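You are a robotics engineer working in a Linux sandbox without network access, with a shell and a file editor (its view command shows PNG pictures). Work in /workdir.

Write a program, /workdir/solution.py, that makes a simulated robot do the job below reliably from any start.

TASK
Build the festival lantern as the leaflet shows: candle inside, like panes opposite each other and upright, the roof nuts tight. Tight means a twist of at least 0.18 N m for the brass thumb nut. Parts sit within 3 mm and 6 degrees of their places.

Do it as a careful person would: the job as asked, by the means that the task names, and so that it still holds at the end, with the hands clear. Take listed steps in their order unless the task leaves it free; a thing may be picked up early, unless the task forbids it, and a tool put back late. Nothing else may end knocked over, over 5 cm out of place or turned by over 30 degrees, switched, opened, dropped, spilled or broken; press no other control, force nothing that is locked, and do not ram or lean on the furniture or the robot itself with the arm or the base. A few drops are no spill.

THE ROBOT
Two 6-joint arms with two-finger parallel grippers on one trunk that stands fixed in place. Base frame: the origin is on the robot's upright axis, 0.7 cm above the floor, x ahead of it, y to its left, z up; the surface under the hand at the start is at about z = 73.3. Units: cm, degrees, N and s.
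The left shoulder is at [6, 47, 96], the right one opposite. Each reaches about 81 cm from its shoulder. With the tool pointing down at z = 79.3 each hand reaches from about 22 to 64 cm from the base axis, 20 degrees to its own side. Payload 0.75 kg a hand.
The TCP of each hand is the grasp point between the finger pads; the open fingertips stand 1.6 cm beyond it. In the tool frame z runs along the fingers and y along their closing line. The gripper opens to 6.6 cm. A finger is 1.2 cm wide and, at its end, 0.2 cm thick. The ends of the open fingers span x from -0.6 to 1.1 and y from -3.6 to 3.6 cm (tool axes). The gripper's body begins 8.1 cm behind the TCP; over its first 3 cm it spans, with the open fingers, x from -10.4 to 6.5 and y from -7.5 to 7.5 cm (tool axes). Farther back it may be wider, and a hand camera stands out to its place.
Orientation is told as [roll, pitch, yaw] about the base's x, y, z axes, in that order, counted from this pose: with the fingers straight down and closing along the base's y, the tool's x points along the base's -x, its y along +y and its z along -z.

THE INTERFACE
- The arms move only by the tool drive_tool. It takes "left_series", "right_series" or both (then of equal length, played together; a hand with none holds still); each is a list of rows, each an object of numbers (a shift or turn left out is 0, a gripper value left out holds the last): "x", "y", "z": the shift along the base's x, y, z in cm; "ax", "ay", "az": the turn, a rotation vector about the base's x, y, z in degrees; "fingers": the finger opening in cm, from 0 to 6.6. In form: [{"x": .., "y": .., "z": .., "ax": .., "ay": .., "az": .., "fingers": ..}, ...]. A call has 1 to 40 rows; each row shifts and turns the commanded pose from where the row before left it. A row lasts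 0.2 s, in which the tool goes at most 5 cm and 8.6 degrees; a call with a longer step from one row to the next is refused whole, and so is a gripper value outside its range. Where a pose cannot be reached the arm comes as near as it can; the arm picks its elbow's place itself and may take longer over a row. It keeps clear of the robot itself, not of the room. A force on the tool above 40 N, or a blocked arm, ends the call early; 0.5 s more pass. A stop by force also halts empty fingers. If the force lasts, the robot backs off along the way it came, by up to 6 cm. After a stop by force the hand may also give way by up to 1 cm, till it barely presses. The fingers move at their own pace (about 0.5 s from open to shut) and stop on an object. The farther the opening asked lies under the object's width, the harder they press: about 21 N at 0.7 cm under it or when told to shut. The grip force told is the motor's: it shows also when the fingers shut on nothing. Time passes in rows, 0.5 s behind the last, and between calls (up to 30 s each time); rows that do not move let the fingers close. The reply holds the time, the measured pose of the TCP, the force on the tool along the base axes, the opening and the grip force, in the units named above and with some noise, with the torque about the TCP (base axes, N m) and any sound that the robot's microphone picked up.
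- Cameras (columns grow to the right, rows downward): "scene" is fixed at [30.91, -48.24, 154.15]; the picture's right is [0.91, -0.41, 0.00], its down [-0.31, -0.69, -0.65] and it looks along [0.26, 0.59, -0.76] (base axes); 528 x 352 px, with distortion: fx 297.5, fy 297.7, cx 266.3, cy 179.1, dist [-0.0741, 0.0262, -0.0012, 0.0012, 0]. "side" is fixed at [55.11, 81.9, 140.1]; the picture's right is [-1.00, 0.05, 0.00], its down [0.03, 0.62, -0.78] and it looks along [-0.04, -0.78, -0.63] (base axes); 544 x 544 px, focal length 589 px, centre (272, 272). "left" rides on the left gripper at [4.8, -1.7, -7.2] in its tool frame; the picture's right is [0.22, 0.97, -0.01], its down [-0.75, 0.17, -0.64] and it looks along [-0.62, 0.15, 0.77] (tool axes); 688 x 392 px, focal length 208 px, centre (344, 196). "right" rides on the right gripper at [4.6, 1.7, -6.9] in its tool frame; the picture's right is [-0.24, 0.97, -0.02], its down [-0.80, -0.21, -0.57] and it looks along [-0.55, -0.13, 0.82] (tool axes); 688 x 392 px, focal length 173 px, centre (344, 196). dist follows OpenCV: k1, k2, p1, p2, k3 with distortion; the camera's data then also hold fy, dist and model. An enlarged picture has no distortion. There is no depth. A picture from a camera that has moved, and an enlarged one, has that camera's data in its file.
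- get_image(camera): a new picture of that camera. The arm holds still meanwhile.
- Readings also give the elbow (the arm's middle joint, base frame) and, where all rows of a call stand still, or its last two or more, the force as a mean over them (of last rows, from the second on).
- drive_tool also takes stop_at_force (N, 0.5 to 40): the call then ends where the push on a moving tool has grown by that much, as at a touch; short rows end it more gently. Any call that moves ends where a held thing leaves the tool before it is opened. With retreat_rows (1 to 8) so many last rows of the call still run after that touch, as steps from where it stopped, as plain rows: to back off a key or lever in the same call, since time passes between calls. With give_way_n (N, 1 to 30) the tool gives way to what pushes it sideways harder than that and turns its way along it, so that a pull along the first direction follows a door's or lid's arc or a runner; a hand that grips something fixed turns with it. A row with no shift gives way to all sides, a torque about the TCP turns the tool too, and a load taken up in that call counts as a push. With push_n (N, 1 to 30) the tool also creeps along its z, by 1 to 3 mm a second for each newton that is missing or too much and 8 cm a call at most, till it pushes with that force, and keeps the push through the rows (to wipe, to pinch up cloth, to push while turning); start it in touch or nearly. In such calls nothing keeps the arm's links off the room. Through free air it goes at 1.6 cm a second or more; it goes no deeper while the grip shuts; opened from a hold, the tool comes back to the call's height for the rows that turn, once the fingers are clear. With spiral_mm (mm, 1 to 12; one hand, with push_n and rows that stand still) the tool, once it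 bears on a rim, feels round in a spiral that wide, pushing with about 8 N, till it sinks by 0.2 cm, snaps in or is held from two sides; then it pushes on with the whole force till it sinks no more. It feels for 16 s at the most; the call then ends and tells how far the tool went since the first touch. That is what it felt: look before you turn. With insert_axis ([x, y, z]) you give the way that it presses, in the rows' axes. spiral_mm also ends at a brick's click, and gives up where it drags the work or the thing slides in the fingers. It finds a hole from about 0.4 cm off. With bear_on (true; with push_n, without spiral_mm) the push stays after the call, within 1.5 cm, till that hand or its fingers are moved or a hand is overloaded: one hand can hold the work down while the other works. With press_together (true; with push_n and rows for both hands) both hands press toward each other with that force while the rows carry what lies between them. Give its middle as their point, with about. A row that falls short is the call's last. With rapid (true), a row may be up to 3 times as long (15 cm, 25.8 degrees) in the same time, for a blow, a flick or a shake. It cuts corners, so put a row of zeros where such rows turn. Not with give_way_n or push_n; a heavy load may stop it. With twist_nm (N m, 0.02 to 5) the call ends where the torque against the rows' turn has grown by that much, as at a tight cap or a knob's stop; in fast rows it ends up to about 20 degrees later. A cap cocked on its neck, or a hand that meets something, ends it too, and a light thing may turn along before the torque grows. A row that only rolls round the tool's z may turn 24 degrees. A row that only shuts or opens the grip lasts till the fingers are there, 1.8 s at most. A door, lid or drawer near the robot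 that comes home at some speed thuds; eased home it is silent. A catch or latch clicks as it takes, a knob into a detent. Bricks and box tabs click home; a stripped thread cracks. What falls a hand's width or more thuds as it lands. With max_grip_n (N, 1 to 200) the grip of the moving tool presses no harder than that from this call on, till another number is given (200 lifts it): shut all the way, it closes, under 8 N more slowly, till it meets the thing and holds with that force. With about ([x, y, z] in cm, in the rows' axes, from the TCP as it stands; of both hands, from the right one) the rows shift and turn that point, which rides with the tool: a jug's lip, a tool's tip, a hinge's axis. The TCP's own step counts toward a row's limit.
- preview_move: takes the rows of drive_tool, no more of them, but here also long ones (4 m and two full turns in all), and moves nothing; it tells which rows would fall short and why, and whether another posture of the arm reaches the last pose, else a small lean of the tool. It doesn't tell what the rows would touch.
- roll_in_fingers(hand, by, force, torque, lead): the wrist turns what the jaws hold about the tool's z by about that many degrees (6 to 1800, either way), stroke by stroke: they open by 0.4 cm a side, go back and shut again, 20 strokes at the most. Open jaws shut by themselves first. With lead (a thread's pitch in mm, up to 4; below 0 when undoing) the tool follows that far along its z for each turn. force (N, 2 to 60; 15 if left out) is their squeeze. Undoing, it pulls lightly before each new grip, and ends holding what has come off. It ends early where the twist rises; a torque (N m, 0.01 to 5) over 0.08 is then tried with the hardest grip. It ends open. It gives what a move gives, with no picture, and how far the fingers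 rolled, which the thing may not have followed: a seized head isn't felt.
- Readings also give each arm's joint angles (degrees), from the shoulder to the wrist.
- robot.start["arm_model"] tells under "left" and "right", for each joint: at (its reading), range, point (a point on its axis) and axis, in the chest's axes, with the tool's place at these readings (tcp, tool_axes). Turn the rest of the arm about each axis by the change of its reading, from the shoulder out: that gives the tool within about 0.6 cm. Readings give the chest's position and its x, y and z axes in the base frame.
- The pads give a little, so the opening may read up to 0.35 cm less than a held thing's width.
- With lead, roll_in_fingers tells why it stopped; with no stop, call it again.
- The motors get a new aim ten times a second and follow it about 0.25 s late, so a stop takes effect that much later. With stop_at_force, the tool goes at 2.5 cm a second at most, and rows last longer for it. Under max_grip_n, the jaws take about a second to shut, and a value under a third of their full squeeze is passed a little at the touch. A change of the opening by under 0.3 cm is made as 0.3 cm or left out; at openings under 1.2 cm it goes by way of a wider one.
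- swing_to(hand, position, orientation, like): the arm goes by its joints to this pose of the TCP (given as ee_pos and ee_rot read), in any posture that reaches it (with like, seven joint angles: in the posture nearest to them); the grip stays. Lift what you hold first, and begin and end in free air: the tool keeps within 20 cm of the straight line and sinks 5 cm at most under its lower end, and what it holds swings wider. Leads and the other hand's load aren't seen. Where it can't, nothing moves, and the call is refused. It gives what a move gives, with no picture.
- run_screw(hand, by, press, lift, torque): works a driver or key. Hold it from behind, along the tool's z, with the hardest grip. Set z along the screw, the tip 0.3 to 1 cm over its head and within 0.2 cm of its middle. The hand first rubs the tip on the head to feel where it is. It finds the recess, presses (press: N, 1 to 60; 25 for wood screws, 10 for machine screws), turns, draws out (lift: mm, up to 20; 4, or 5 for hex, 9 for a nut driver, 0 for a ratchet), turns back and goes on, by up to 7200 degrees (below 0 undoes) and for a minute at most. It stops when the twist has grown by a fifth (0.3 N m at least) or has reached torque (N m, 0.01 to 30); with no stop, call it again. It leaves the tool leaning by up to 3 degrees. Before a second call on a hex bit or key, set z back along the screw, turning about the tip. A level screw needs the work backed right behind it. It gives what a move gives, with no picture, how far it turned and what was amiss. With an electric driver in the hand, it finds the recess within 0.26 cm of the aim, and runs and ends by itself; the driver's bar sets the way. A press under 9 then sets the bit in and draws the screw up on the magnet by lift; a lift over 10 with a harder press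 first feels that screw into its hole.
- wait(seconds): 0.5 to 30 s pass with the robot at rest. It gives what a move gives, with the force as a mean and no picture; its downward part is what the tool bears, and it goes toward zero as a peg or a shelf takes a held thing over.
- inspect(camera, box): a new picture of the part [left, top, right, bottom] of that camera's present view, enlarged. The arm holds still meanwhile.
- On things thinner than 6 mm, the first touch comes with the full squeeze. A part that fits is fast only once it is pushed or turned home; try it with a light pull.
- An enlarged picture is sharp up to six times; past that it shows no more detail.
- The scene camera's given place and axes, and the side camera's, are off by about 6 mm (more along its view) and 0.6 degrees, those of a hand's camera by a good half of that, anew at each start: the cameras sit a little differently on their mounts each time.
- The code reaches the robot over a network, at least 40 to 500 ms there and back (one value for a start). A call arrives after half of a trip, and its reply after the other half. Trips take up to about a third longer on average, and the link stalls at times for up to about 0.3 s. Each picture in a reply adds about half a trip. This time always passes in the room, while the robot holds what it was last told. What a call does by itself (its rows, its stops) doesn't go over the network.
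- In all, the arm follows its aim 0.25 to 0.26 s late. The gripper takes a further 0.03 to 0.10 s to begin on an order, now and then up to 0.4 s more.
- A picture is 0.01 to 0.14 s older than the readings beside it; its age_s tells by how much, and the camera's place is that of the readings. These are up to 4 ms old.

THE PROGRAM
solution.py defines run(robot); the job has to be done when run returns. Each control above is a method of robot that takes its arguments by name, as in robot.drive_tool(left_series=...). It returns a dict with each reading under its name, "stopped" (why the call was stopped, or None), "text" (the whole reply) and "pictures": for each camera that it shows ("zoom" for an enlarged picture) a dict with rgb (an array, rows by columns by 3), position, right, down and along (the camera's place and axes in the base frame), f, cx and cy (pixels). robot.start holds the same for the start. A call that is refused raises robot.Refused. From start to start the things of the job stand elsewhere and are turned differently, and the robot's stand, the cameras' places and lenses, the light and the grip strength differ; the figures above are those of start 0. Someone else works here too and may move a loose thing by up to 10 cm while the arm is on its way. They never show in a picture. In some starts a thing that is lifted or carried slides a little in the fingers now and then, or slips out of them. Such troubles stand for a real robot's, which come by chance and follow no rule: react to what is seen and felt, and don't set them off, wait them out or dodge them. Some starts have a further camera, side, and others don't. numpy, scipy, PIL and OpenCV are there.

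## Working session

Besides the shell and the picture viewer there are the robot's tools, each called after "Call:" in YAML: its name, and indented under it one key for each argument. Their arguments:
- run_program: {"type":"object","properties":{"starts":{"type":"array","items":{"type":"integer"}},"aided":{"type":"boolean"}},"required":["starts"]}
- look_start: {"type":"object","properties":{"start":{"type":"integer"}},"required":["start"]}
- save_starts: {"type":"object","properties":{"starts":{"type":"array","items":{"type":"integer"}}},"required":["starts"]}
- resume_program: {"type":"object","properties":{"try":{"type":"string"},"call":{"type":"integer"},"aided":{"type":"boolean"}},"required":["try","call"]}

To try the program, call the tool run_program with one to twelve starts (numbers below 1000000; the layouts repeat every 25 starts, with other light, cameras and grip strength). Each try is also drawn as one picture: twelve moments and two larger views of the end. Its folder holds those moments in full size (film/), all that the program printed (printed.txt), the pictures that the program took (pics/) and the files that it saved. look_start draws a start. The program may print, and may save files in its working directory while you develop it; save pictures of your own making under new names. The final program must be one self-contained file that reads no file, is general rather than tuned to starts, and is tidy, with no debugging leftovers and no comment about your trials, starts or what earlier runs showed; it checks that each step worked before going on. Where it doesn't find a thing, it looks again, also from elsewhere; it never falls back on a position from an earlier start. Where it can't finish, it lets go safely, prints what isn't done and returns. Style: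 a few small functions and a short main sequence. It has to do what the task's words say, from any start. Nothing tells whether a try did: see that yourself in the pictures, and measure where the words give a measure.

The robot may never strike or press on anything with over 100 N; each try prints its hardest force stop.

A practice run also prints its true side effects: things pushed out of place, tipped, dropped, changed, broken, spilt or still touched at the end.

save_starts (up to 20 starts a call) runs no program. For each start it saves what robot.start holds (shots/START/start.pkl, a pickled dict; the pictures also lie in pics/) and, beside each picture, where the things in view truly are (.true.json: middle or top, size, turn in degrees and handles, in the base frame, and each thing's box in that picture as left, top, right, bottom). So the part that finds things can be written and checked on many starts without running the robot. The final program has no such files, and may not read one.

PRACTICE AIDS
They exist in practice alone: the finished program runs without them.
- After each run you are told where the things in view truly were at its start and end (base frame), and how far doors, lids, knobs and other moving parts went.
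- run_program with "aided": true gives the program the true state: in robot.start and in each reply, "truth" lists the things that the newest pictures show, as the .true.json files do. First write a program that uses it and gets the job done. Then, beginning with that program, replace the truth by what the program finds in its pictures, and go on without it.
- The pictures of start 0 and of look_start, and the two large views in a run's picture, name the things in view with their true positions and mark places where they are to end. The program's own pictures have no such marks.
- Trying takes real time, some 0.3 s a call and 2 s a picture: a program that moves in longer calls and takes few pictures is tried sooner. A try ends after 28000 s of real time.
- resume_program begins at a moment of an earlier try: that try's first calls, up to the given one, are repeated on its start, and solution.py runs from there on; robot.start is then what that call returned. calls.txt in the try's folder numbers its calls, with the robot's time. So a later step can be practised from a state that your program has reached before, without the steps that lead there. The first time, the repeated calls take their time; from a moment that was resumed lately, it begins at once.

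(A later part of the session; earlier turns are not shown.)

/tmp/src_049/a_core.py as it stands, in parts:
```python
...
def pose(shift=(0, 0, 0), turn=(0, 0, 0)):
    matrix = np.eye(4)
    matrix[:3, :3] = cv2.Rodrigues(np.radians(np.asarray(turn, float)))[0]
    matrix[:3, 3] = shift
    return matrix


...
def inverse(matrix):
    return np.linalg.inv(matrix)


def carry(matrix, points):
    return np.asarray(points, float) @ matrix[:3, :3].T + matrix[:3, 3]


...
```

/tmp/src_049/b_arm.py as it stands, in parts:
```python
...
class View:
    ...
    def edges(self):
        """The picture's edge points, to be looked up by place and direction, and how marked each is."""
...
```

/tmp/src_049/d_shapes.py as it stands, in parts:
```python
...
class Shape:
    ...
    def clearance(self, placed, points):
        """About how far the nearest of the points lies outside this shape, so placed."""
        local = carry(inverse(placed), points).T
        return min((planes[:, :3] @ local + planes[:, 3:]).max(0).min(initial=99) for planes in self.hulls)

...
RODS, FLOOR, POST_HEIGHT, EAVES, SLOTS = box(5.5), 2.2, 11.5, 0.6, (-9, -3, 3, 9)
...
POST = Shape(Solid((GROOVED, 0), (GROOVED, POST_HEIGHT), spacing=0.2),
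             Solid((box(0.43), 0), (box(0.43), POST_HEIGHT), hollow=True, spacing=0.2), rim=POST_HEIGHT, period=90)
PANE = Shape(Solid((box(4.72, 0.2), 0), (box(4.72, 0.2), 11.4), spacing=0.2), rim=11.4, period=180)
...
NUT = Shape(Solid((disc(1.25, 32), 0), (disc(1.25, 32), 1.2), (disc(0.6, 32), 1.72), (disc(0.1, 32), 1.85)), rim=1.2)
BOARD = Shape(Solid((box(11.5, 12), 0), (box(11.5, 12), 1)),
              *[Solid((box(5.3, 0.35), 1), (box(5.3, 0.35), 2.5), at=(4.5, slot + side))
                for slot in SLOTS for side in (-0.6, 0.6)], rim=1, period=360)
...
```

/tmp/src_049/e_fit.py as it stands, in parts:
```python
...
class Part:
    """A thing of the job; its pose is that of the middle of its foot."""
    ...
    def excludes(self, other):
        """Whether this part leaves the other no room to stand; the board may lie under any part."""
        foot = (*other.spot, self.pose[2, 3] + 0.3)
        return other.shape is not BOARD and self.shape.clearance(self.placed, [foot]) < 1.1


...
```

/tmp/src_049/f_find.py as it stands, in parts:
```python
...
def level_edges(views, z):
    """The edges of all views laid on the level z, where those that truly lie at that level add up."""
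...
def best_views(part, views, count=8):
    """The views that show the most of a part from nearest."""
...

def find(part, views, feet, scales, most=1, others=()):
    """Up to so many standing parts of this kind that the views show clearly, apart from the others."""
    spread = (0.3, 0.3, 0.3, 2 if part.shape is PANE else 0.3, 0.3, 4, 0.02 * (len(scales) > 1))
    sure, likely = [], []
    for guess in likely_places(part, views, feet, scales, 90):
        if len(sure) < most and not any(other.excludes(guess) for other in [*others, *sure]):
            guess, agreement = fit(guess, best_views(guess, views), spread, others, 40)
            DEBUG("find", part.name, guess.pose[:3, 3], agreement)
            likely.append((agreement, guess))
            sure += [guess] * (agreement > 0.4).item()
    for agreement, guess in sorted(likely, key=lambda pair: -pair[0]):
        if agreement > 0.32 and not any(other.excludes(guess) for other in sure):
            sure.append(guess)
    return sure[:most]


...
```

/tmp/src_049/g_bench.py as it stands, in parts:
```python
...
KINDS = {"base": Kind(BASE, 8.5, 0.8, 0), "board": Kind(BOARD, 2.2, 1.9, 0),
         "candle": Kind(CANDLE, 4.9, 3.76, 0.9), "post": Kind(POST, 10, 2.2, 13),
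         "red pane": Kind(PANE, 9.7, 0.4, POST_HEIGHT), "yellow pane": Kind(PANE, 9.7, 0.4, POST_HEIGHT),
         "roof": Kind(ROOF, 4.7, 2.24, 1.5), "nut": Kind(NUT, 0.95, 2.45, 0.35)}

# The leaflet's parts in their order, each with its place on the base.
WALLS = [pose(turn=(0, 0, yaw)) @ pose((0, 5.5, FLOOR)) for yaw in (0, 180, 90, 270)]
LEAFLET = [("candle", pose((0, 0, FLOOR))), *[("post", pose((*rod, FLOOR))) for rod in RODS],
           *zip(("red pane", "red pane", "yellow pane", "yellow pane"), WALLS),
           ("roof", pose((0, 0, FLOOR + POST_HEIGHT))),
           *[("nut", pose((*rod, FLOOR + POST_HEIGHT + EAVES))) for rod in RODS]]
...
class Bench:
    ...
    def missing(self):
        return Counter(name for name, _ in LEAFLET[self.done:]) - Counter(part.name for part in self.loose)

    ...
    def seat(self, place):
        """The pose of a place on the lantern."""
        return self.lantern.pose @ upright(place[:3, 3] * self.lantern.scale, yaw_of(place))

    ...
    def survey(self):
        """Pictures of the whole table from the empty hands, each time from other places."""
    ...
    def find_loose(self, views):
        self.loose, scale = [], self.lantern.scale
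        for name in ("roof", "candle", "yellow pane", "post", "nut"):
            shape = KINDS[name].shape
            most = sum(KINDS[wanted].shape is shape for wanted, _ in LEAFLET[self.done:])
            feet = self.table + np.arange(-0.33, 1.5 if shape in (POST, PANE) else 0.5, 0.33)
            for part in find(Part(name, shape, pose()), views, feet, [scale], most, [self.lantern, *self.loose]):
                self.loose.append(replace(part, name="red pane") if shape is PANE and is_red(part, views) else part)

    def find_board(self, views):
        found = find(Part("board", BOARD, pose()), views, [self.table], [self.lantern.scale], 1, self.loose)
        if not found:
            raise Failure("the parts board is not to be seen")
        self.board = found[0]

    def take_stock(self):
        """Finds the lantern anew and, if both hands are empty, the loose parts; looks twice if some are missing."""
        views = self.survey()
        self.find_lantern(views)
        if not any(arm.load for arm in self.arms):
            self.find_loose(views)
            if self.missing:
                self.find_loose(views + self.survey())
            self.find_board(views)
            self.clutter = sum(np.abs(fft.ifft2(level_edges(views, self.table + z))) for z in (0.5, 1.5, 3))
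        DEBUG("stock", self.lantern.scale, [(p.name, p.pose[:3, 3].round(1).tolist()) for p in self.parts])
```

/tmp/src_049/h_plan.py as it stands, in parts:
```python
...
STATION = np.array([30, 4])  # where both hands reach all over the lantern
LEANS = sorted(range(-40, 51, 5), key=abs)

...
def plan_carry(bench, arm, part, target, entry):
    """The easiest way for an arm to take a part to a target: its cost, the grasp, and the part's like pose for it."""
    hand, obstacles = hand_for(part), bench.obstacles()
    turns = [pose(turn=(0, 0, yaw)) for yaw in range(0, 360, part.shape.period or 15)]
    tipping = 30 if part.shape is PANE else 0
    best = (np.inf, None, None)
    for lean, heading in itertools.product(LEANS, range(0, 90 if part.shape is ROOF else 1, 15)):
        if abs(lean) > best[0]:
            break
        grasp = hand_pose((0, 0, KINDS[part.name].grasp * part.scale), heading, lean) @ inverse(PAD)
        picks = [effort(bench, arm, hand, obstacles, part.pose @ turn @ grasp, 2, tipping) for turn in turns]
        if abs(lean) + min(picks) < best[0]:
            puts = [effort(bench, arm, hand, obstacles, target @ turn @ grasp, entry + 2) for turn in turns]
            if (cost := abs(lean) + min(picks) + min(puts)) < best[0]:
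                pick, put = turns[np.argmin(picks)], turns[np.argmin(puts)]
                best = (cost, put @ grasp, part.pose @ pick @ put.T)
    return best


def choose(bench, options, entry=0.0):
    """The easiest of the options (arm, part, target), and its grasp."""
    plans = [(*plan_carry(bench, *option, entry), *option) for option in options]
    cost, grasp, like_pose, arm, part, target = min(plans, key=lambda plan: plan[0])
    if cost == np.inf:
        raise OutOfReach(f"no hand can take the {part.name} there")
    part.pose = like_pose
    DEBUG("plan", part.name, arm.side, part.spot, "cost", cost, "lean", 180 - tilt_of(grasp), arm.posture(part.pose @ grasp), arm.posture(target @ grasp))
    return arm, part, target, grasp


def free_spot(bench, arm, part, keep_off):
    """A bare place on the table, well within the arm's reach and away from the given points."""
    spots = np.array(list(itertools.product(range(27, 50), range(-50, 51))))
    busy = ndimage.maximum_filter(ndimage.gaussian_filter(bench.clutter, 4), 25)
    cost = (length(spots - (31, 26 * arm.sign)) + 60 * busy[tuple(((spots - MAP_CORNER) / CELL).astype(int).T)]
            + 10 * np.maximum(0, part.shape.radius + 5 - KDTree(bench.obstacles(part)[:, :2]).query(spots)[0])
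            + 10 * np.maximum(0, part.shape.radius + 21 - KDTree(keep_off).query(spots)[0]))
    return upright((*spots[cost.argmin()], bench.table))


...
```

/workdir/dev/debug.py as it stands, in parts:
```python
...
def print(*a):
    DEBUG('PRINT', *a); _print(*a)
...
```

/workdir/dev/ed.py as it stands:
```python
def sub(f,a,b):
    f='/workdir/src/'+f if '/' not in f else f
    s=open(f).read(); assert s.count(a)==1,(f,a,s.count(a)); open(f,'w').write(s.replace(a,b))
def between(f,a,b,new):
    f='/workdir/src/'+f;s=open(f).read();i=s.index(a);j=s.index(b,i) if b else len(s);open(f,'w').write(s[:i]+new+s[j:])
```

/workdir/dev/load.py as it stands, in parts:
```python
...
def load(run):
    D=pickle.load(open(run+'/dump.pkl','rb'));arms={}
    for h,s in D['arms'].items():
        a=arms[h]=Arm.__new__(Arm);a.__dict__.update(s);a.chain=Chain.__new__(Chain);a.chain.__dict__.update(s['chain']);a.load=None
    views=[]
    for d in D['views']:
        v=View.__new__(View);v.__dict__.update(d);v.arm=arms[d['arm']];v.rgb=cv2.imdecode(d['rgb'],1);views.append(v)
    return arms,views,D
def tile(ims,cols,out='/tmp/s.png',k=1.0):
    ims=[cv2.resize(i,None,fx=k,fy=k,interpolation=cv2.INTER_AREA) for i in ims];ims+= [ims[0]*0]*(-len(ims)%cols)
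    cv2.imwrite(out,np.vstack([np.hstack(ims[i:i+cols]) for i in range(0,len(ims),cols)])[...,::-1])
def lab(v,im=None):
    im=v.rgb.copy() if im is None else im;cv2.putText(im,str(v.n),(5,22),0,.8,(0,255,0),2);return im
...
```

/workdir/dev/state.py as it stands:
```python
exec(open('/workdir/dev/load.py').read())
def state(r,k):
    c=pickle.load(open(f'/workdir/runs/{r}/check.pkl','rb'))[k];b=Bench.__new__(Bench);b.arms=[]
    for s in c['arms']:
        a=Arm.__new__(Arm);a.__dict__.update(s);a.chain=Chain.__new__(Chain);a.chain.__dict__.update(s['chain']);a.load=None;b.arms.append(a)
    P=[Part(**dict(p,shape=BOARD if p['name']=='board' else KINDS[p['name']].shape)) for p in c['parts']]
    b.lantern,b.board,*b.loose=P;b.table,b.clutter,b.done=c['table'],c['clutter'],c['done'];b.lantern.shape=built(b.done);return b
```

Call:
run_program:
  starts: [1,4,5,6,11,12]

```text
start 1: the program ran to its end; ended at 744 s after 350 calls; force stops 0; side effects: lantern candle on the floor; lantern nut3 was dropped, not set down; lantern nut0 was dropped, not set down; lantern candle was dropped, not set down; picture: runs/050_start1/film.png
truly, at the start (base frame, cm): lantern base middle [56.3, 13.0, 81.0], turned -71.0 degrees; grooved post middle [48.2, 44.2, 80.1], turned -89.0 degrees; grooved post middle [53.0, 47.2, 80.1], turned -74.0 degrees; grooved post middle [59.2, 43.3, 80.1], turned -178.0 degrees; grooved post middle [64.9, 44.3, 80.1], turned 173.0 degrees; red lantern pane middle [48.0, 31.3, 80.0], turned -83.0 degrees; yellow lantern pane middle [60.5, 32.8, 80.0], turned -83.0 degrees; red lantern pane middle [54.2, 32.0, 80.0], turned -83.0 degrees; yellow lantern pane middle [66.7, 33.5, 80.0], turned -83.0 degrees; battery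 candle middle [52.4, -22.2, 76.8], turned 133.0 degrees; lantern roof middle [67.7, -13.3, 76.2], turned -82.0 degrees; brass thumb nut middle [46.1, -6.7, 74.0], turned 106.0 degrees; brass thumb nut middle [49.2, -11.2, 74.0], turned 110.0 degrees; brass thumb nut middle [44.4, -17.2, 74.0], turned 128.0 degrees; brass thumb nut middle [44.1, -24.1, 74.0], turned 62.0 degrees; pine parts board middle [57.0, 37.1, 74.6], turned -83.0 degrees
truly, at the end (base frame, cm): lantern base middle [29.1, 4.5, 81.0], turned -115.0 degrees; grooved post middle [48.3, 44.2, 80.1], turned -89.0 degrees; grooved post middle [53.0, 47.2, 80.1], turned -74.0 degrees; grooved post middle [46.1, 26.3, 80.1], turned -178.0 degrees; grooved post middle [64.9, 44.3, 80.1], turned 173.0 degrees; red lantern pane middle [48.0, 31.3, 80.0], turned -83.0 degrees; yellow lantern pane middle [60.5, 32.8, 80.0], turned -83.0 degrees; red lantern pane middle [54.2, 32.0, 80.0], turned -83.0 degrees; yellow lantern pane middle [66.7, 33.5, 80.0], turned -83.0 degrees; battery candle middle [97.9, -7.3, 1.0], turned -72.0 degrees; lantern roof middle [67.7, -13.3, 76.2], turned -82.0 degrees; brass thumb nut middle [39.4, -9.5, 74.3], turned 135.0 degrees; brass thumb nut middle [47.2, -12.5, 74.0], turned 111.0 degrees; brass thumb nut middle [44.4, -17.2, 74.0], turned 129.0 degrees; brass thumb nut middle [40.7, -17.2, 74.0], turned 61.0 degrees; white melon seed dish middle [52.7, -43.5, 74.9], turned -23.0 degrees

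start 4: the program ran to its end; ended at 608 s after 302 calls; force stops 0; side effects: none; picture: runs/050_start4/film.png
truly, at the start (base frame, cm): lantern base middle [56.4, -1.6, 81.9], turned -115.0 degrees; grooved post middle [46.8, 32.5, 81.0], turned 142.0 degrees; grooved post middle [51.7, 34.5, 81.0], turned 124.0 degrees; grooved post middle [59.5, 37.8, 81.0], turned -132.0 degrees; grooved post middle [61.2, 41.9, 81.0], turned -25.0 degrees; red lantern pane middle [64.2, 29.8, 81.0], turned -55.0 degrees; yellow lantern pane middle [54.8, 23.3, 81.0], turned -55.0 degrees; red lantern pane middle [59.5, 26.5, 81.0], turned -55.0 degrees; yellow lantern pane middle [68.9, 33.1, 81.0], turned -55.0 degrees; battery candle middle [59.4, -38.8, 78.1], turned 90.0 degrees; lantern roof middle [63.0, -22.1, 77.5], turned -95.0 degrees; brass thumb nut middle [47.1, -8.7, 75.5], turned 58.0 degrees; brass thumb nut middle [48.3, -20.9, 75.5], turned 75.0 degrees; brass thumb nut middle [43.9, -25.1, 75.5], turned 76.0 degrees; brass thumb nut middle [37.4, -20.4, 75.5], turned 92.0 degrees; pine parts board middle [59.5, 31.8, 76.0], turned -55.0 degrees
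truly, at the end (base frame, cm): lantern base middle [29.1, 4.1, 81.9], turned -125.0 degrees; grooved post middle [38.9, 20.2, 80.1], turned 142.0 degrees; grooved post middle [51.8, 34.6, 81.0], turned 124.0 degrees; grooved post middle [59.5, 37.8, 81.0], turned -132.0 degrees; grooved post middle [61.3, 41.9, 81.0], turned -25.0 degrees; red lantern pane middle [64.2, 29.8, 81.0], turned -55.0 degrees; yellow lantern pane middle [54.8, 23.3, 81.0], turned -55.0 degrees; red lantern pane middle [59.5, 26.5, 81.0], turned -55.0 degrees; yellow lantern pane middle [68.9, 33.1, 81.0], turned -55.0 degrees; battery candle middle [45.8, -27.7, 78.1], turned 81.0 degrees; lantern roof middle [63.0, -22.1, 77.5], turned -95.0 degrees; brass thumb nut middle [32.1, -16.3, 75.5], turned -138.0 degrees; brass thumb nut middle [42.6, -16.4, 75.8], turned 153.0 degrees; brass thumb nut middle [43.8, -25.1, 75.5], turned 76.0 degrees; brass thumb nut middle [37.3, -20.5, 75.5], turned 92.0 degrees; white melon seed dish middle [42.1, -46.2, 76.5], turned -61.0 degrees
the nut is not where it was

start 5: the program ran to its end; ended at 703 s after 348 calls; force stops 0; side effects: none; picture: runs/050_start5/film.png
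truly, at the start (base frame, cm): lantern base middle [59.7, 4.5, 82.0], turned -103.0 degrees; grooved post middle [37.2, 36.5, 81.1], turned 55.0 degrees; grooved post middle [41.5, 34.0, 81.1], turned 152.0 degrees; grooved post middle [48.5, 35.2, 81.1], turned -167.0 degrees; grooved post middle [55.3, 37.0, 81.1], turned -20.0 degrees; red lantern pane middle [40.0, 21.9, 81.1], turned -77.0 degrees; yellow lantern pane middle [52.0, 24.8, 81.1], turned -77.0 degrees; red lantern pane middle [46.0, 23.3, 81.1], turned -77.0 degrees; yellow lantern pane middle [58.0, 26.2, 81.1], turned -77.0 degrees; battery candle middle [56.6, -36.6, 77.9], turned 96.0 degrees; lantern roof middle [62.5, -19.0, 77.3], turned -90.0 degrees; brass thumb nut middle [49.6, -13.8, 75.1], turned 52.0 degrees; brass thumb nut middle [50.5, -20.6, 75.1], turned 95.0 degrees; brass thumb nut middle [48.4, -27.1, 75.1], turned 91.0 degrees; brass thumb nut middle [37.4, -22.2, 75.1], turned 125.0 degrees; pine parts board middle [48.1, 28.6, 75.7], turned -77.0 degrees
truly, at the end (base frame, cm): lantern base middle [28.1, 7.3, 82.0], turned -79.0 degrees; grooved post middle [37.0, 28.2, 76.4], turned 97.0 degrees; grooved post middle [41.8, 43.0, 75.3], turned -69.0 degrees; grooved post middle [48.5, 35.2, 81.1], turned -167.0 degrees; grooved post middle [55.3, 37.0, 81.1], turned -20.0 degrees; red lantern pane middle [40.7, 22.1, 81.1], turned -77.0 degrees; yellow lantern pane middle [52.0, 24.8, 81.1], turned -77.0 degrees; red lantern pane middle [46.0, 23.3, 81.1], turned -77.0 degrees; yellow lantern pane middle [58.0, 26.2, 81.1], turned -77.0 degrees; battery candle middle [55.2, -36.5, 77.9], turned 31.0 degrees; lantern roof middle [66.8, -13.7, 77.3], turned -90.0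 degrees; brass thumb nut middle [50.8, -13.0, 75.1], turned 52.0 degrees; brass thumb nut middle [45.3, -13.8, 75.1], turned 94.0 degrees; brass thumb nut middle [48.4, -27.1, 75.1], turned 91.0 degrees; brass thumb nut middle [38.4, -25.2, 75.1], turned 124.0 degrees; white melon seed dish middle [46.3, -48.1, 76.1], turned 21.0 degrees
the right arm was stopped: stopped in row 6 (right hand): the held thing left the tool; the commanded pose is now the measured one

start 6: the program ran to its end; ended at 828 s after 380 calls; force stops 0; side effects: lantern nut1 was dropped, not set down; lantern nut2 was dropped, not set down; lantern candle was dropped, not set down; picture: runs/050_start6/film.png
truly, at the start (base frame, cm): lantern base middle [53.9, 9.8, 82.5], turned -95.0 degrees; grooved post middle [41.9, 47.2, 81.6], turned -18.0 degrees; grooved post middle [47.4, 43.4, 81.6], turned 114.0 degrees; grooved post middle [52.2, 48.2, 81.6], turned -171.0 degrees; grooved post middle [59.5, 49.0, 81.6], turned 84.0 degrees; red lantern pane middle [43.3, 32.4, 81.5], turned -85.0 degrees; yellow lantern pane middle [55.9, 33.4, 81.5], turned -85.0 degrees; red lantern pane middle [49.6, 32.9, 81.5], turned -85.0 degrees; yellow lantern pane middle [62.2, 34.0, 81.5], turned -85.0 degrees; battery candle middle [64.2, -31.1, 78.3], turned 83.0 degrees; lantern roof middle [64.2, -13.3, 77.6], turned -75.0 degrees; brass thumb nut middle [40.3, -5.1, 75.5], turned 139.0 degrees; brass thumb nut middle [47.7, -13.7, 75.5], turned 60.0 degrees; brass thumb nut middle [40.6, -14.5, 75.5], turned 88.0 degrees; brass thumb nut middle [51.9, -12.8, 75.5], turned 62.0 degrees; pine parts board middle [52.1, 37.9, 76.1], turned -85.0 degrees
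truly, at the end (base frame, cm): lantern base middle [29.3, 3.6, 82.5], turned -112.0 degrees; grooved post middle [27.9, 26.5, 75.6], turned -94.0 degrees; grooved post middle [47.4, 43.4, 81.6], turned 114.0 degrees; grooved post middle [52.1, 48.1, 81.6], turned -172.0 degrees; grooved post middle [59.5, 49.0, 81.6], turned 84.0 degrees; red lantern pane middle [43.3, 32.3, 81.5], turned -85.0 degrees; yellow lantern pane middle [55.9, 33.4, 81.5], turned -85.0 degrees; red lantern pane middle [49.6, 32.9, 81.5], turned -85.0 degrees; yellow lantern pane middle [62.2, 34.0, 81.5], turned -85.0 degrees; battery candle middle [51.6, -20.6, 78.3], turned 83.0 degrees; lantern roof middle [64.2, -13.3, 77.6], turned -75.0 degrees; brass thumb nut middle [30.3, -27.5, 75.5], turned 77.0 degrees; brass thumb nut middle [35.1, -12.8, 75.5], turned -36.0 degrees; brass thumb nut middle [49.5, -9.2, 75.6], turned 66.0 degrees; brass thumb nut middle [51.9, -12.8, 75.5], turned 62.0 degrees; white melon seed dish middle [48.1, -36.3, 76.3], turned 62.0 degrees

start 11: the program ran to its end; ended at 787 s after 350 calls; force stops 0; side effects: lantern nut2 was dropped, not set down; lantern nut1 was dropped, not set down; lantern candle was dropped, not set down; picture: runs/050_start11/film.png
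truly, at the start (base frame, cm): lantern base middle [58.2, -16.2, 81.2], turned -85.0 degrees; grooved post middle [40.7, 20.8, 80.3], turned 81.0 degrees; grooved post middle [46.9, 19.5, 80.3], turned -100.0 degrees; grooved post middle [51.5, 19.9, 80.3], turned -86.0 degrees; grooved post middle [57.4, 21.4, 80.3], turned -63.0 degrees; red lantern pane middle [42.1, 7.4, 80.3], turned -85.0 degrees; yellow lantern pane middle [48.4, 8.0, 80.3], turned -85.0 degrees; red lantern pane middle [54.7, 8.5, 80.3], turned -85.0 degrees; yellow lantern pane middle [61.1, 9.1, 80.3], turned -85.0 degrees; battery candle middle [53.9, -40.6, 77.0], turned 119.0 degrees; lantern roof middle [67.4, -40.7, 76.3], turned -63.0 degrees; brass thumb nut middle [66.1, -27.5, 74.1], turned 78.0 degrees; brass thumb nut middle [48.1, -35.2, 74.1], turned 49.0 degrees; brass thumb nut middle [49.4, -50.9, 74.1], turned 114.0 degrees; brass thumb nut middle [41.9, -47.8, 74.1], turned 108.0 degrees; pine parts board middle [50.9, 13.0, 74.7], turned -85.0 degrees
truly, at the end (base frame, cm): lantern base middle [27.1, -3.4, 81.2], turned -98.0 degrees; grooved post middle [40.7, 20.8, 80.3], turned 81.0 degrees; grooved post middle [31.3, 12.8, 74.3], turned -122.0 degrees; grooved post middle [51.5, 19.9, 80.3], turned -86.0 degrees; grooved post middle [57.4, 21.4, 80.3], turned -63.0 degrees; red lantern pane middle [42.1, 7.4, 80.3], turned -85.0 degrees; yellow lantern pane middle [48.4, 8.0, 80.3], turned -85.0 degrees; red lantern pane middle [54.8, 8.5, 80.3], turned -85.0 degrees; yellow lantern pane middle [61.1, 9.1, 80.3], turned -85.0 degrees; battery candle middle [51.2, -28.2, 75.2], turned 95.0 degrees; lantern roof middle [67.4, -40.7, 76.3], turned -63.0 degrees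; brass thumb nut middle [66.1, -27.5, 74.1], turned 78.0 degrees; brass thumb nut middle [43.3, -27.7, 74.1], turned 49.0 degrees; brass thumb nut middle [46.0, -43.2, 74.1], turned 121.0 degrees; brass thumb nut middle [41.7, -48.3, 74.1], turned 108.0 degrees; small socket wheel middle [22.2, 43.3, 74.8], turned -95.0 degrees

start 12: the program ran to its end; ended at 744 s after 377 calls; force stops 0; side effects: none; picture: runs/050_start12/film.png
truly, at the start (base frame, cm): lantern base middle [56.2, 2.2, 81.1], turned -91.0 degrees; grooved post middle [44.8, 34.5, 80.3], turned -92.0 degrees; grooved post middle [50.5, 34.3, 80.3], turned -92.0 degrees; grooved post middle [56.3, 34.1, 80.3], turned -92.0 degrees; grooved post middle [62.0, 33.9, 80.3], turned -92.0 degrees; red lantern pane middle [44.6, 22.4, 80.3], turned -92.0 degrees; yellow lantern pane middle [56.1, 22.0, 80.3], turned -92.0 degrees; red lantern pane middle [50.3, 22.2, 80.3], turned -92.0 degrees; yellow lantern pane middle [61.8, 21.8, 80.3], turned -92.0 degrees; battery candle middle [54.8, -37.0, 77.3], turned 88.0 degrees; lantern roof middle [67.2, -23.5, 76.7], turned -90.0 degrees; brass thumb nut middle [39.5, -1.4, 74.7], turned 127.0 degrees; brass thumb nut middle [52.4, -13.0, 74.7], turned 80.0 degrees; brass thumb nut middle [45.6, -18.1, 74.7], turned 106.0 degrees; brass thumb nut middle [44.7, -23.0, 74.7], turned 98.0 degrees; small socket wheel middle [33.8, 65.3, 75.6], turned -33.0 degrees
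truly, at the end (base frame, cm):
```

```bash
cd /workdir && for s in 1 4 5 6 11 12; do echo "-- $s"; grep "^stock" runs/050_start$s/debug.txt | tail -1 | sed "s/[(')]//g; s/, \[/[/g; s/, /,/g" | cut -c1-520; tail -2 runs/050_start$s/debug.txt | cut -c1-100; done; export OMP_NUM_THREADS=1; python3 - <<'E'
exec(open('/workdir/dev/state.py').read())
ims=[]
for s,pts in ((5,[(37,28.2,76.4),(41.8,43,75.3)]),(6,[(27.9,26.5,75.6),(49.5,-9.2,75.6)]),(11,[(31.3,12.8,74.3),(51.2,-28.2,75.2)]),(1,[(39.4,-9.5,74.3)]),(4,[(42.6,-16.4,75.8)]),(12,[(40,20,75)])):
    arms,V,D=load(f'runs/050_start{s}')
    for p in pts:
        v=best_views(Part('n',NUT,pose(p)),V[-30:])[-1];ims.append(lab(v,cv2.convertScaleAbs(v.rgb,alpha=1.4)))
tile(ims,3,k=.85)
E
```

```text
-- 1
stock 1.05 [base[29.2,4.2,72.9],board[57.1,37.0,73.1],roof[67.9,-13.4,72.8],red pane[47.5,31.0,74.1],red pane[53.8,31.8,74.1],yellow pane[60.0,32.4,74.2],yellow pane[66.8,33.4,74.1],post[46.1,26.1,74.1],post[48.3,44.1,74.1],post[53.0,47.0,74.2],post[64.9,44.2,74.3],nut[44.6,-17.5,73.0],nut[40.9,-17.5,73.0],nut[47.4,-12.7,73.0],nut[39.3,-10.0,73.4]]
== step 1 stock t 743.70 real 730
real 730
-- 4
stock 0.96 [base[28.9,4.6,74.7],board[59.7,32.0,74.8],roof[62.7,-22.1,74.3],candle[45.5,-27.5,74.4],yellow pane[54.5,23.1,75.6],red pane[59.8,26.9,75.7],red pane[64.4,29.8,75.4],yellow pane[69.3,33.2,75.4],post[39.0,20.6,74.8],post[52.0,34.8,75.8],post[59.7,37.8,75.7],post[61.6,42.0,75.6],nut[42.4,-15.9,74.7],nut[36.9,-20.3,74.4],nut[43.5,-25.0,74.2],nut[31.8,-16.0,74.5]]
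== step 1 stock t 607.50 real 627
real 627
-- 5
stock 1.03 [base[28.3,7.2,74.1],board[48.4,28.4,74.1],roof[67.0,-14.0,74.4],candle[55.3,-36.8,74.1],red pane[46.5,23.3,75.2],red pane[41.2,22.0,75.1],yellow pane[52.2,24.6,75.2],yellow pane[58.0,25.9,75.2],post[48.9,35.0,75.2],post[55.6,36.8,75.1],nut[45.5,-14.0,74.0],nut[51.0,-13.3,74.0],nut[48.5,-27.4,74.0],nut[38.5,-25.3,73.8]]
== step 1 stock t 702.10 real 699
real 699
-- 6
stock 1.05 [base[29.2,3.6,74.4],board[52.2,37.7,74.3],roof[64.0,-13.5,74.5],candle[51.4,-20.7,74.4],red pane[43.6,32.2,75.5],yellow pane[56.3,33.2,75.4],red pane[49.8,32.7,75.4],yellow pane[62.5,33.8,75.3],post[47.5,43.3,75.4],post[52.3,47.9,75.4],post[59.7,48.8,75.4],nut[49.3,-9.2,74.5],nut[51.8,-13.0,74.3],nut[30.1,-27.6,74.2],nut[34.9,-12.8,74.4]]
== step 1 stock t 827.00 real 771
real 771
-- 11
stock 1.06 [base[27.2,-3.2,73.1],board[51.1,13.1,73.1],roof[67.5,-40.5,72.9],red pane[42.6,7.6,74.4],yellow pane[48.7,8.1,74.2],red pane[54.9,8.8,74.2],yellow pane[61.4,9.1,74.2],post[40.8,21.0,74.2],post[51.7,20.1,74.2],post[57.5,21.5,74.2],nut[43.4,-27.5,72.8],nut[46.0,-43.1,73.0],nut[41.8,-48.1,72.9],nut[66.3,-27.2,73.1]]
== step 1 stock t 786.30 real 757
real 757
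-- 12
stock 0.96 [base[29.1,4.4,73.9],board[53.2,26.5,73.9],roof[67.6,-23.4,73.8],red pane[45.0,22.4,74.8],red pane[50.4,22.3,74.8],yellow pane[56.2,22.0,74.8],yellow pane[62.2,21.8,74.8],post[44.9,34.6,74.8],post[50.6,34.5,74.8],post[62.1,34.1,74.9],nut[44.5,-22.8,73.7],nut[39.8,-15.9,74.4],nut[44.9,-17.4,73.8],nut[30.8,-26.0,73.7]]
== step 1 stock t 743.70 real 742
real 742
```

View /tmp/s.png

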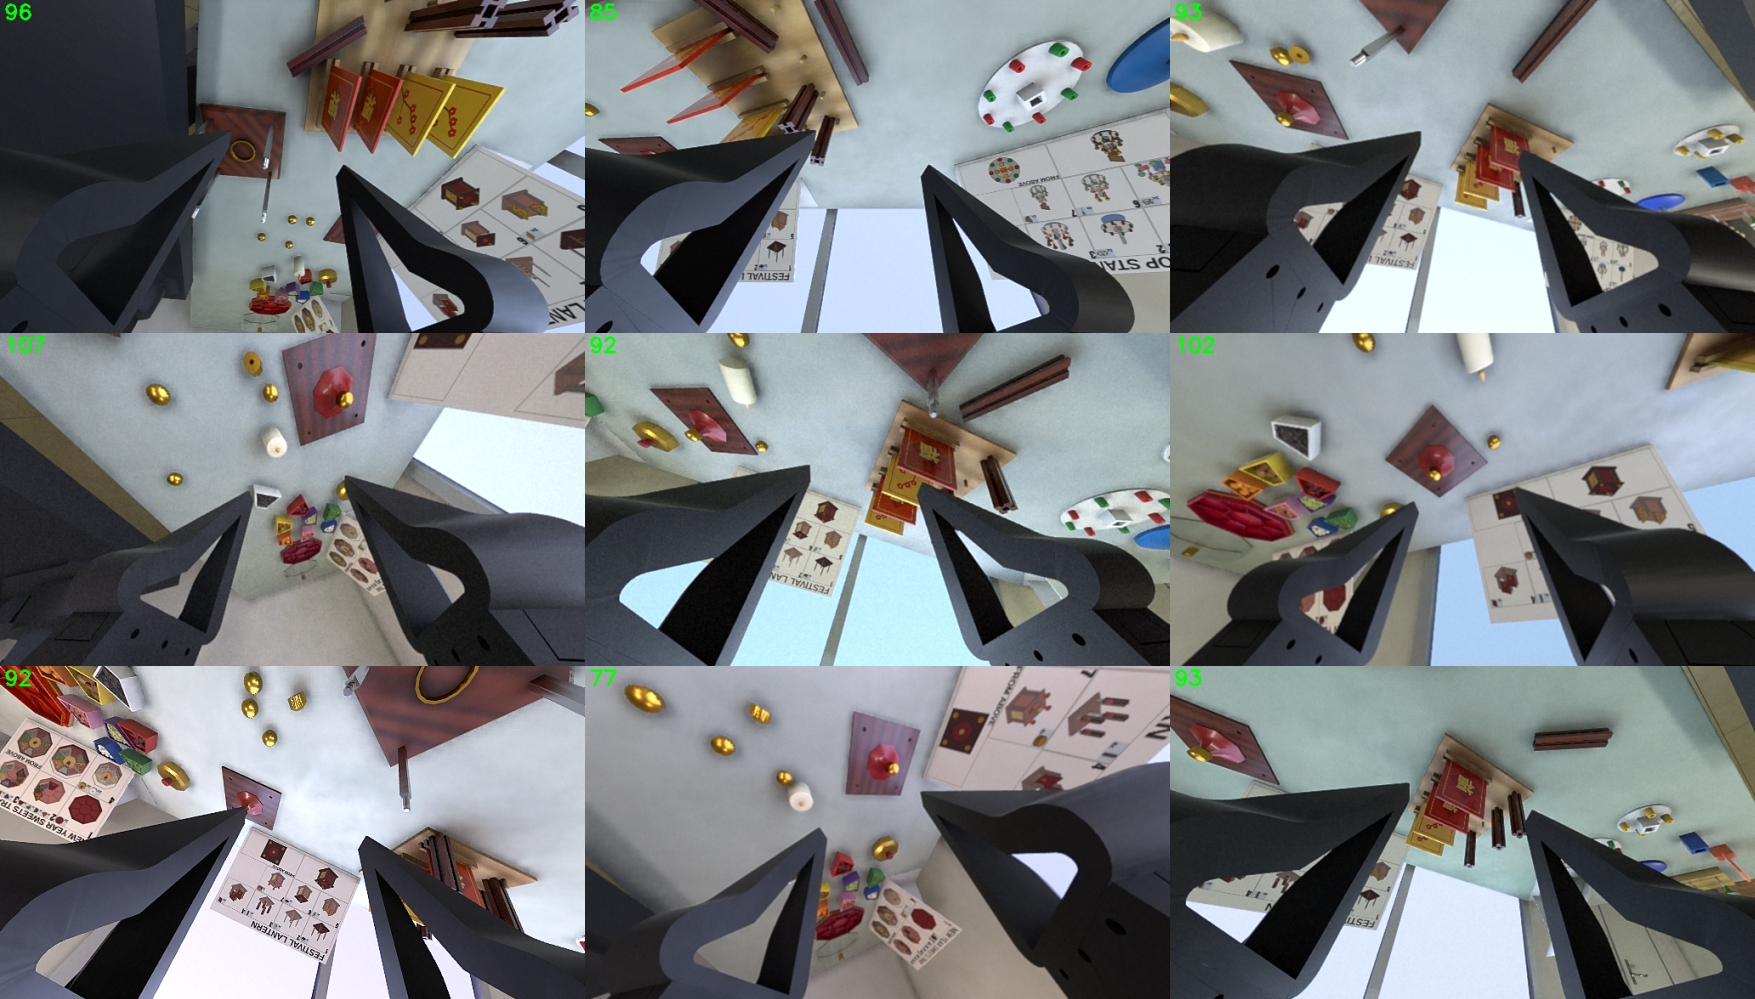

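```bash
cd /workdir && python3 - <<'E'
exec(open('/workdir/dev/ed.py').read())
between('d_shapes.py','    def joined(self, other, at):','    def clearance(','''    def moved(self, at):
        shape = copy.copy(self)
        shape.edges, shape.corners = self.edges @ at[:3, :3].T, carry(at, self.corners)
        shape.edges[:, 0] += at[:3, 3]
        shape.hulls = [planes @ inverse(at) for planes in self.hulls]
        return shape

    def joined(self, other, at):
        """This shape with another one built on at the given pose."""
        both, other = copy.copy(self), other.moved(at)
        both.edges, both.corners = np.r_[self.edges, other.edges], np.r_[self.corners, other.corners]
        both.hulls = self.hulls + other.hulls
        return both

''')
E
sed -n 38,66p src/d_shapes.py; cat dev/ed.py
export OMP_NUM_THREADS=1; cat > /tmp/tf.py <<'E'
exec(open('/workdir/dev/state.py').read())
import time
log=[]
def DEBUG(*a): log.append(a)
for s in sys.argv[1:]:
    b=state(f'050_start{s}',1);arms,V,D=load(f'runs/050_start{s}');views=V[-60:] if b.missing else V[-30:]
    for name in ('post','candle','nut'):
        shape,half=KINDS[name].shape,KINDS[name].width/2
        fall=pose((-shape.rim/2,0,half),(0,90,0));lying=shape.moved(fall)
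        lying.rim,lying.period=(2*half,180) if shape is POST else (half,360)
        if shape is NUT: lying.rim=half
        log.clear();t=time.time()
        others=[p for p in b.parts if p is not b.board and (name!='nut' or p.name!='nut')]
        find(Part(name,lying,pose(turn=(0,0,150))),views,b.table+np.arange(-.33,1.5 if shape is POST else .5,.33),[b.lantern.scale],9,others)
        print(s,name,'%.0fs'%(time.time()-t),*['%s %.2f'%(a[2].round(1),a[3]) for a in sorted(log,key=lambda a:-a[3])[:4]])
E
(python3 /tmp/tf.py 5 6 1 > /tmp/a.txt &  python3 /tmp/tf.py 11 12 4 > /tmp/b.txt; wait; cat /tmp/a.txt /tmp/b.txt)
```

```text
class Shape:
    """Solids that look the same after a turn by `period` (0 if round) and have a telling rim at the height `rim`."""

    def __init__(self, *solids, rim=0.0, period=0):
        self.rim, self.period = rim, period
        self.edges = np.concatenate([solid.edges for solid in solids])
        self.corners = np.concatenate([solid.corners for solid in solids])
        self.hulls = [solid.planes for solid in solids if solid.planes is not None]
        self.height, self.radius = self.corners[:, 2].max(), length(self.corners[:, :2]).max()

    def moved(self, at):
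        shape = copy.copy(self)
        shape.edges, shape.corners = self.edges @ at[:3, :3].T, carry(at, self.corners)
        shape.edges[:, 0] += at[:3, 3]
        shape.hulls = [planes @ inverse(at) for planes in self.hulls]
        return shape

    def joined(self, other, at):
        """This shape with another one built on at the given pose."""
        both, other = copy.copy(self), other.moved(at)
        both.edges, both.corners = np.r_[self.edges, other.edges], np.r_[self.corners, other.corners]
        both.hulls = self.hulls + other.hulls
        return both

    def clearance(self, placed, points):
        """About how far the nearest of the points lies outside this shape, so placed."""
        local = carry(inverse(placed), points).T
        return min((planes[:, :3] @ local + planes[:, 3:]).max(0).min(initial=99) for planes in self.hulls)

def sub(f,a,b):
    f='/workdir/src/'+f if '/' not in f else f
    s=open(f).read(); assert s.count(a)==1,(f,a,s.count(a)); open(f,'w').write(s.replace(a,b))
def between(f,a,b,new):
    f='/workdir/src/'+f;s=open(f).read();i=s.index(a);j=s.index(b,i) if b else len(s);open(f,'w').write(s[:i]+new+s[j:])
5 post 11s [37.3 28.  75.2] 0.62 [42.1 42.8 74.1] 0.59 [75.3 15.  73.7] 0.31 [75.1  7.7 73.8] 0.31
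5 candle 6s [42.  41.8 74.3] 0.25 [50.  21.1 73.8] 0.24 [39.  18.7 74.2] 0.23 [ 61.1 -60.   74.2] 0.23
5 nut 6s [ 48.4 -27.2  74. ] 0.45 [ 45.4 -14.   73.8] 0.43 [ 38.5 -25.5  73.7] 0.42 [ 50.9 -13.3  73.9] 0.42
6 post 12s [27.8 26.5 74.4] 0.58 [ 75.7 -58.5  75.3] 0.26 [48.  24.1 74.6] 0.25 [76.7 -6.  74.2] 0.25
6 candle 7s [ 54.2 -61.   74.6] 0.31 [59.8 32.8 74.5] 0.30 [ 53.4 -16.1  73.9] 0.25 [61.8 42.3 74. ] 0.23
6 nut 5s [49.3 -9.2 74.5] 0.45 [ 30.  -27.5  74.2] 0.45 [ 51.6 -13.   74.2] 0.43 [ 34.8 -12.8  74.2] 0.42
1 post 11s [75.4 11.5 72.7] 0.37 [74.8 16.3 72.6] 0.36 [76.3  2.8 72.7] 0.31 [ 54.5 -54.1  74.3] 0.29
1 candle 6s [ 58.8 -60.1  73.2] 0.39 [62.  30.  72.7] 0.36 [61.6 34.6 73.3] 0.27 [80.1 -0.6 72.4] 0.24
1 nut 4s [ 39.3 -10.   73. ] 0.60 [ 47.3 -12.7  72.6] 0.42 [ 40.7 -17.5  72.7] 0.41 [ 44.4 -17.5  72.6] 0.39
11 post 11s [31.4 13.  73.1] 0.54 [ 78.4 -29.2  72.7] 0.29 [ 77.7 -23.   72.8] 0.28 [ 76.2 -13.5  72.8] 0.27
11 candle 7s [ 50.3 -28.1  73. ] 0.71 [51.   5.6 73.1] 0.31 [ 82.1 -25.6  73.1] 0.30 [39.8  7.2 73.3] 0.25
11 nut 5s [ 66.1 -27.3  72.7] 0.46 [ 45.9 -43.   72.7] 0.45 [ 41.7 -48.   72.9] 0.41 [ 43.3 -27.5  72.8] 0.40
12 post 11s [31.3 34.  74. ] 0.61 [ 75.7 -12.7  73.4] 0.30 [75.9 10.  73.6] 0.30 [75.7 -1.  73.5] 0.30
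12 candle 7s [ 49.2 -42.9  74.1] 0.32 [31.3 32.6 74.1] 0.28 [62.6 29.6 73.5] 0.25 [ 78.8 -11.3  73.3] 0.24
12 nut 5s [ 44.8 -17.5  73.6] 0.45 [ 30.8 -26.   73.5] 0.44 [ 44.4 -22.7  73.5] 0.43 [ 39.8 -15.8  74. ] 0.42
4 post 9s [76.6 11.1 74.4] 0.31 [76.1  5.5 74.4] 0.31 [76.   2.5 74.4] 0.30 [75.8 -0.  74.4] 0.30
4 candle 5s [ 42.  -45.3  74.5] 0.32 [61.3 30.2 74.5] 0.28 [ 61.9 -60.2  74.8] 0.25 [ 68.2 -45.7  75. ] 0.24
4 nut 4s [ 31.7 -16.   74.3] 0.47 [ 36.8 -20.3  74.3] 0.46 [ 43.5 -25.   74.2] 0.43 [ 42.3 -15.8  74.8] 0.35
```

```bash
cd /workdir && diff -r /tmp/src_049 src | cut -c1-170; ls runs | tail -7
```

```text
diff -r /tmp/src_049/d_shapes.py src/d_shapes.py
47a48,54
>     def moved(self, at):
>         shape = copy.copy(self)
>         shape.edges, shape.corners = self.edges @ at[:3, :3].T, carry(at, self.corners)
>         shape.edges[:, 0] += at[:3, 3]
>         shape.hulls = [planes @ inverse(at) for planes in self.hulls]
>         return shape
> 
50,53c57,59
<         both, edges = copy.copy(self), other.edges @ at[:3, :3].T
<         edges[:, 0] += at[:3, 3]
<         both.edges, both.corners = np.r_[self.edges, edges], np.r_[self.corners, carry(at, other.corners)]
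<         both.hulls = self.hulls + [planes @ inverse(at) for planes in other.hulls]
---
>         both, other = copy.copy(self), other.moved(at)
>         both.edges, both.corners = np.r_[self.edges, other.edges], np.r_[self.corners, other.corners]
>         both.hulls = self.hulls + other.hulls
diff -r /tmp/src_049/i_work.py src/i_work.py
27,28c27,28
<     """A pose in which the arm's camera faces the lantern and its hand is well clear of the other one."""
<     middle = np.r_[bench.lantern.spot, bench.table + 13]
---
>     """A pose in which the arm's camera sees the lantern between the fingertips, well clear of the other hand."""
>     middle, eye = np.r_[bench.lantern.spot, bench.table + 13], arm.seat[:3, 3]
31c31,32
<         tool = hand_pose(middle, arm.bearing(middle) + turn * arm.sign, 22) @ pose(-carry(arm.seat, (0, 0, distance)))
---
>         ahead = eye + distance * unit((-1.5, 0, 1.55) - eye)
>         tool = hand_pose(middle, arm.bearing(middle) + turn * arm.sign, 22) @ pose(-ahead)
260c261
<         goal = dithered(sight(bench, arm, place), attempt, 0.12 * (attempt > 1))
---
>         goal = dithered(sight(bench, arm, place), attempt, 0.1 * max(0, attempt - 1) ** 0.5)
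049_start74
050_start1
050_start11
050_start12
050_start4
050_start5
050_start6
```

```bash
cd /workdir && python3 - <<'E'
exec(open('/workdir/dev/ed.py').read())
sub('f_find.py','''def find(part, views, feet, scales, most=1, others=()):
    """Up to so many standing parts of this kind that the views show clearly, apart from the others."""
    spread = (0.3, 0.3, 0.3, 2 if part.shape is PANE else 0.3, 0.3, 4, 0.02 * (len(scales) > 1))
''','''def find(part, views, feet, scales, most=1, others=(), slope=0.3, least=0.32):
    """Up to so many parts of this kind, apart from the others, that show at least the given share of their edges."""
    spread = (0.3, 0.3, 0.3, 2 if part.shape is PANE else 0.3, slope, 4, 0.02 * (len(scales) > 1))
''')
sub('f_find.py','(agreement > 0.4).item()','(agreement > least + 0.08).item()')
sub('f_find.py','agreement > 0.32 and','agreement > least and')
sub('g_bench.py','''    def take_stock(self):''','''    def find_fallen(self, views, name):
        """Looks for missing parts of this name that lie on their side, maybe with one end on the board."""
        shape, half, scale = KINDS[name].shape, KINDS[name].width / 2, self.lantern.scale
        shift, turn = np.array([-shape.rim / 2, 0, half]), (0, 90, 0)
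        lying, fall = shape.moved(pose(shift, turn)), pose(shift * scale, turn)
        lying.rim, lying.period = (2 * half, 180) if shape is POST else (half, 360)
        for part in find(Part(name, lying, pose()), views, self.table + FEET, [scale], self.missing[name], self.parts,
                         slope=6, least=0.43):
            self.loose.append(replace(part, shape=shape, pose=part.pose @ fall, pivot=inverse(fall)))

    def take_stock(self):''')
sub('g_bench.py','''                self.find_loose(views + self.survey())
            self.find_board(views)
''','''                views += self.survey()
                self.find_loose(views)
            self.find_board(views)
            for name in sorted({"candle", "post"} & set(self.missing)):
                self.find_fallen(views, name)
''')
sub('g_bench.py','''sum(np.abs(fft.ifft2(level_edges(views, self.table + z))) for z in (0.5, 1.5, 3))''','''sum(abs(fft.ifft2(level_edges(views, self.table + z))) for z in (0.5, 1.5, 3)) / len(views)''')
sub('h_plan.py','60 * busy[','1800 * busy[')
sub('g_bench.py','''self.table + np.arange(-0.33, 1.5 if shape in (POST, PANE) else 0.5, 0.33)''','''self.table + (FEET if shape in (POST, PANE) else FEET[:3])''')
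sub('g_bench.py','''# The leaflet's parts in their order''','''FEET = np.arange(-0.33, 1.5, 0.33)  # heights at which a part may be seen to rest, on the table or on the board

# The leaflet's parts in their order''')
sub('e_fit.py','''        """Whether this part leaves the other no room to stand; the board may lie under any part."""
        foot = (*other.spot, self.pose[2, 3] + 0.3)
''','''        """Whether this part leaves the other no room; the board may lie under any part, only its rails take room."""
        foot = (*other.spot, self.pose[2, 3] + (2.5 if self.shape is BOARD else 0.3))
''')
sub('h_plan.py','range(-40, 51, 5)','range(-55, 51, 5)')
sub('h_plan.py','''    tipping = 30 if''','''    ends = [pose(), pose((0, 0, POST_HEIGHT), (180, 0, 0))] if part.shape is POST else [pose()]
    like_poses = [part.pose @ end @ turn for end in ends for turn in turns]
    tipping = 30 if''')
sub('h_plan.py','part.pose @ turn @ grasp, 2, tipping) for turn in turns]','like @ grasp, 2, tipping) for like in like_poses]')
sub('h_plan.py','''                pick, put = turns[np.argmin(picks)], turns[np.argmin(puts)]
                best = (cost, put @ grasp, part.pose @ pick @ put.T)''','''                put = turns[np.argmin(puts)]
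                best = (cost, put @ grasp, like_poses[np.argmin(picks)] @ put.T)''')
sub('h_plan.py','    part.pose = like_pose\n','    part.pose, part.pivot = like_pose, inverse(like_pose) @ part.pose @ part.pivot\n')
E
grep -n "LEANS" src/*.py | cut -c1-150
export OMP_NUM_THREADS=1; cat > /tmp/tf.py <<'E'
exec(open('/workdir/dev/state.py').read())
import time
log=[]
def DEBUG(*a):
    log.append(a)
    if a[0]=='plan': print('    ',*a)
for s in sys.argv[1:]:
    b=state(f'050_start{s}',1);arms,V,D=load(f'runs/050_start{s}');views=V[-60:] if b.missing else V[-30:]
    for name in sorted({"candle", "post"} & set(b.missing)):
        n=len(b.loose);log.clear();b.find_fallen(views,name)
        print(s,name,*['%s %.2f'%(a[2].round(1),a[3]) for a in sorted(log,key=lambda a:-a[3])[:3]])
        for p in b.loose[n:]:
            print('  at',p.pose[:3,3],'axis',p.pose[:3,2])
            for pl in [pl for nm,pl in LEAFLET if nm==name][-2:]:
                try: choose(b,[(a,p,b.seat(pl)) for a in b.arms],KINDS[name].entry*p.scale)
                except Failure as e: print('    ',e)
            try: choose(b,[(a,p,free_spot(b,a,p,[b.lantern.spot])) for a in b.arms])
            except Failure as e: print('    ',e)
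E
(python3 /tmp/tf.py 5 6 1 > /tmp/a.txt 2>&1 &  python3 /tmp/tf.py 11 12 > /tmp/b.txt 2>&1; wait; cat /tmp/a.txt /tmp/b.txt | sed -E 's/([0-9]\.[0-9]{2})[0-9]+/\1/g')
```

```text
src/h_plan.py:6:LEANS = sorted(range(-55, 51, 5), key=abs)
src/h_plan.py:41:    for lean, heading in itertools.product(LEANS, range(0, 90 if part.shape is ROOF else 1, 15)):
src/h_plan.py:104:    return max(next((abs(lean) for lean, heading in itertools.product(LEANS, (0, 180)) if arm.eased(
src/i_work.py:285:            and walls_effort(bench, base.pose) <= max(LEANS))
5 post [37.3 28.  75.2] 0.63 [42.1 42.8 74.1] 0.58
  at [33.18 23.79 76.3 ] axis [ 0.7   0.72 -0.  ]
     no hand can take the post there
     no hand can take the post there
     no hand can take the post there
  at [36.61 40.77 75.24] axis [ 0.94  0.35 -0.  ]
     plan post left [36.61 40.77] cost 66.24 lean 50.0 [  2.47  56.38  67.18 -11.39  95.94 -17.87] [ -89.63   22.27  112.27   53.76   70.27 -134.32]
     plan post left [36.61 40.77] cost 65.61 lean 50.0 [  2.47  56.38  67.18 -11.39  95.94 -17.87] [ -87.25   39.     81.23   51.4    77.53 -121.27]
     plan post left [36.61 40.77] cost 65.61 lean 50.0 [  2.47  56.38  67.18 -11.39  95.94 -17.87] [ -36.     13.52  134.97   40.8    72.63 -156.49]
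6 post [27.8 26.5 74.4] 0.58
  at [21.79 26.92 75.41] axis [ 1.   -0.07  0.02]
     no hand can take the post there
     no hand can take the post there
     no hand can take the post there
1 candle [ 71.6 -49.8  73.9] 0.25 [ 58.5 -61.3  74. ] 0.25 [ 66.9 -48.2  74.2] 0.24
11 candle [ 50.3 -28.1  73. ] 0.71 [39.8 17.3 72.8] 0.17
  at [ 47.39 -28.36  74.98] axis [1.   0.1  0.01]
     no hand can take the candle there
     no hand can take the candle there
11 post [31.5 13.  73.1] 0.55
  at [26.28 16.22 74.25] axis [ 0.85 -0.53  0.  ]
     no hand can take the post there
     no hand can take the post there
     no hand can take the post there
12 candle [31.3 32.6 74.1] 0.28 [ 52.2 -64.2  75.3] 0.26 [62.6 29.5 73.6] 0.26
12 post [31.3 34.  74. ] 0.60
  at [28.15 38.53 75.06] axis [ 0.57 -0.82 -0.01]
     no hand can take the post there
     no hand can take the post there
     no hand can take the post there
```

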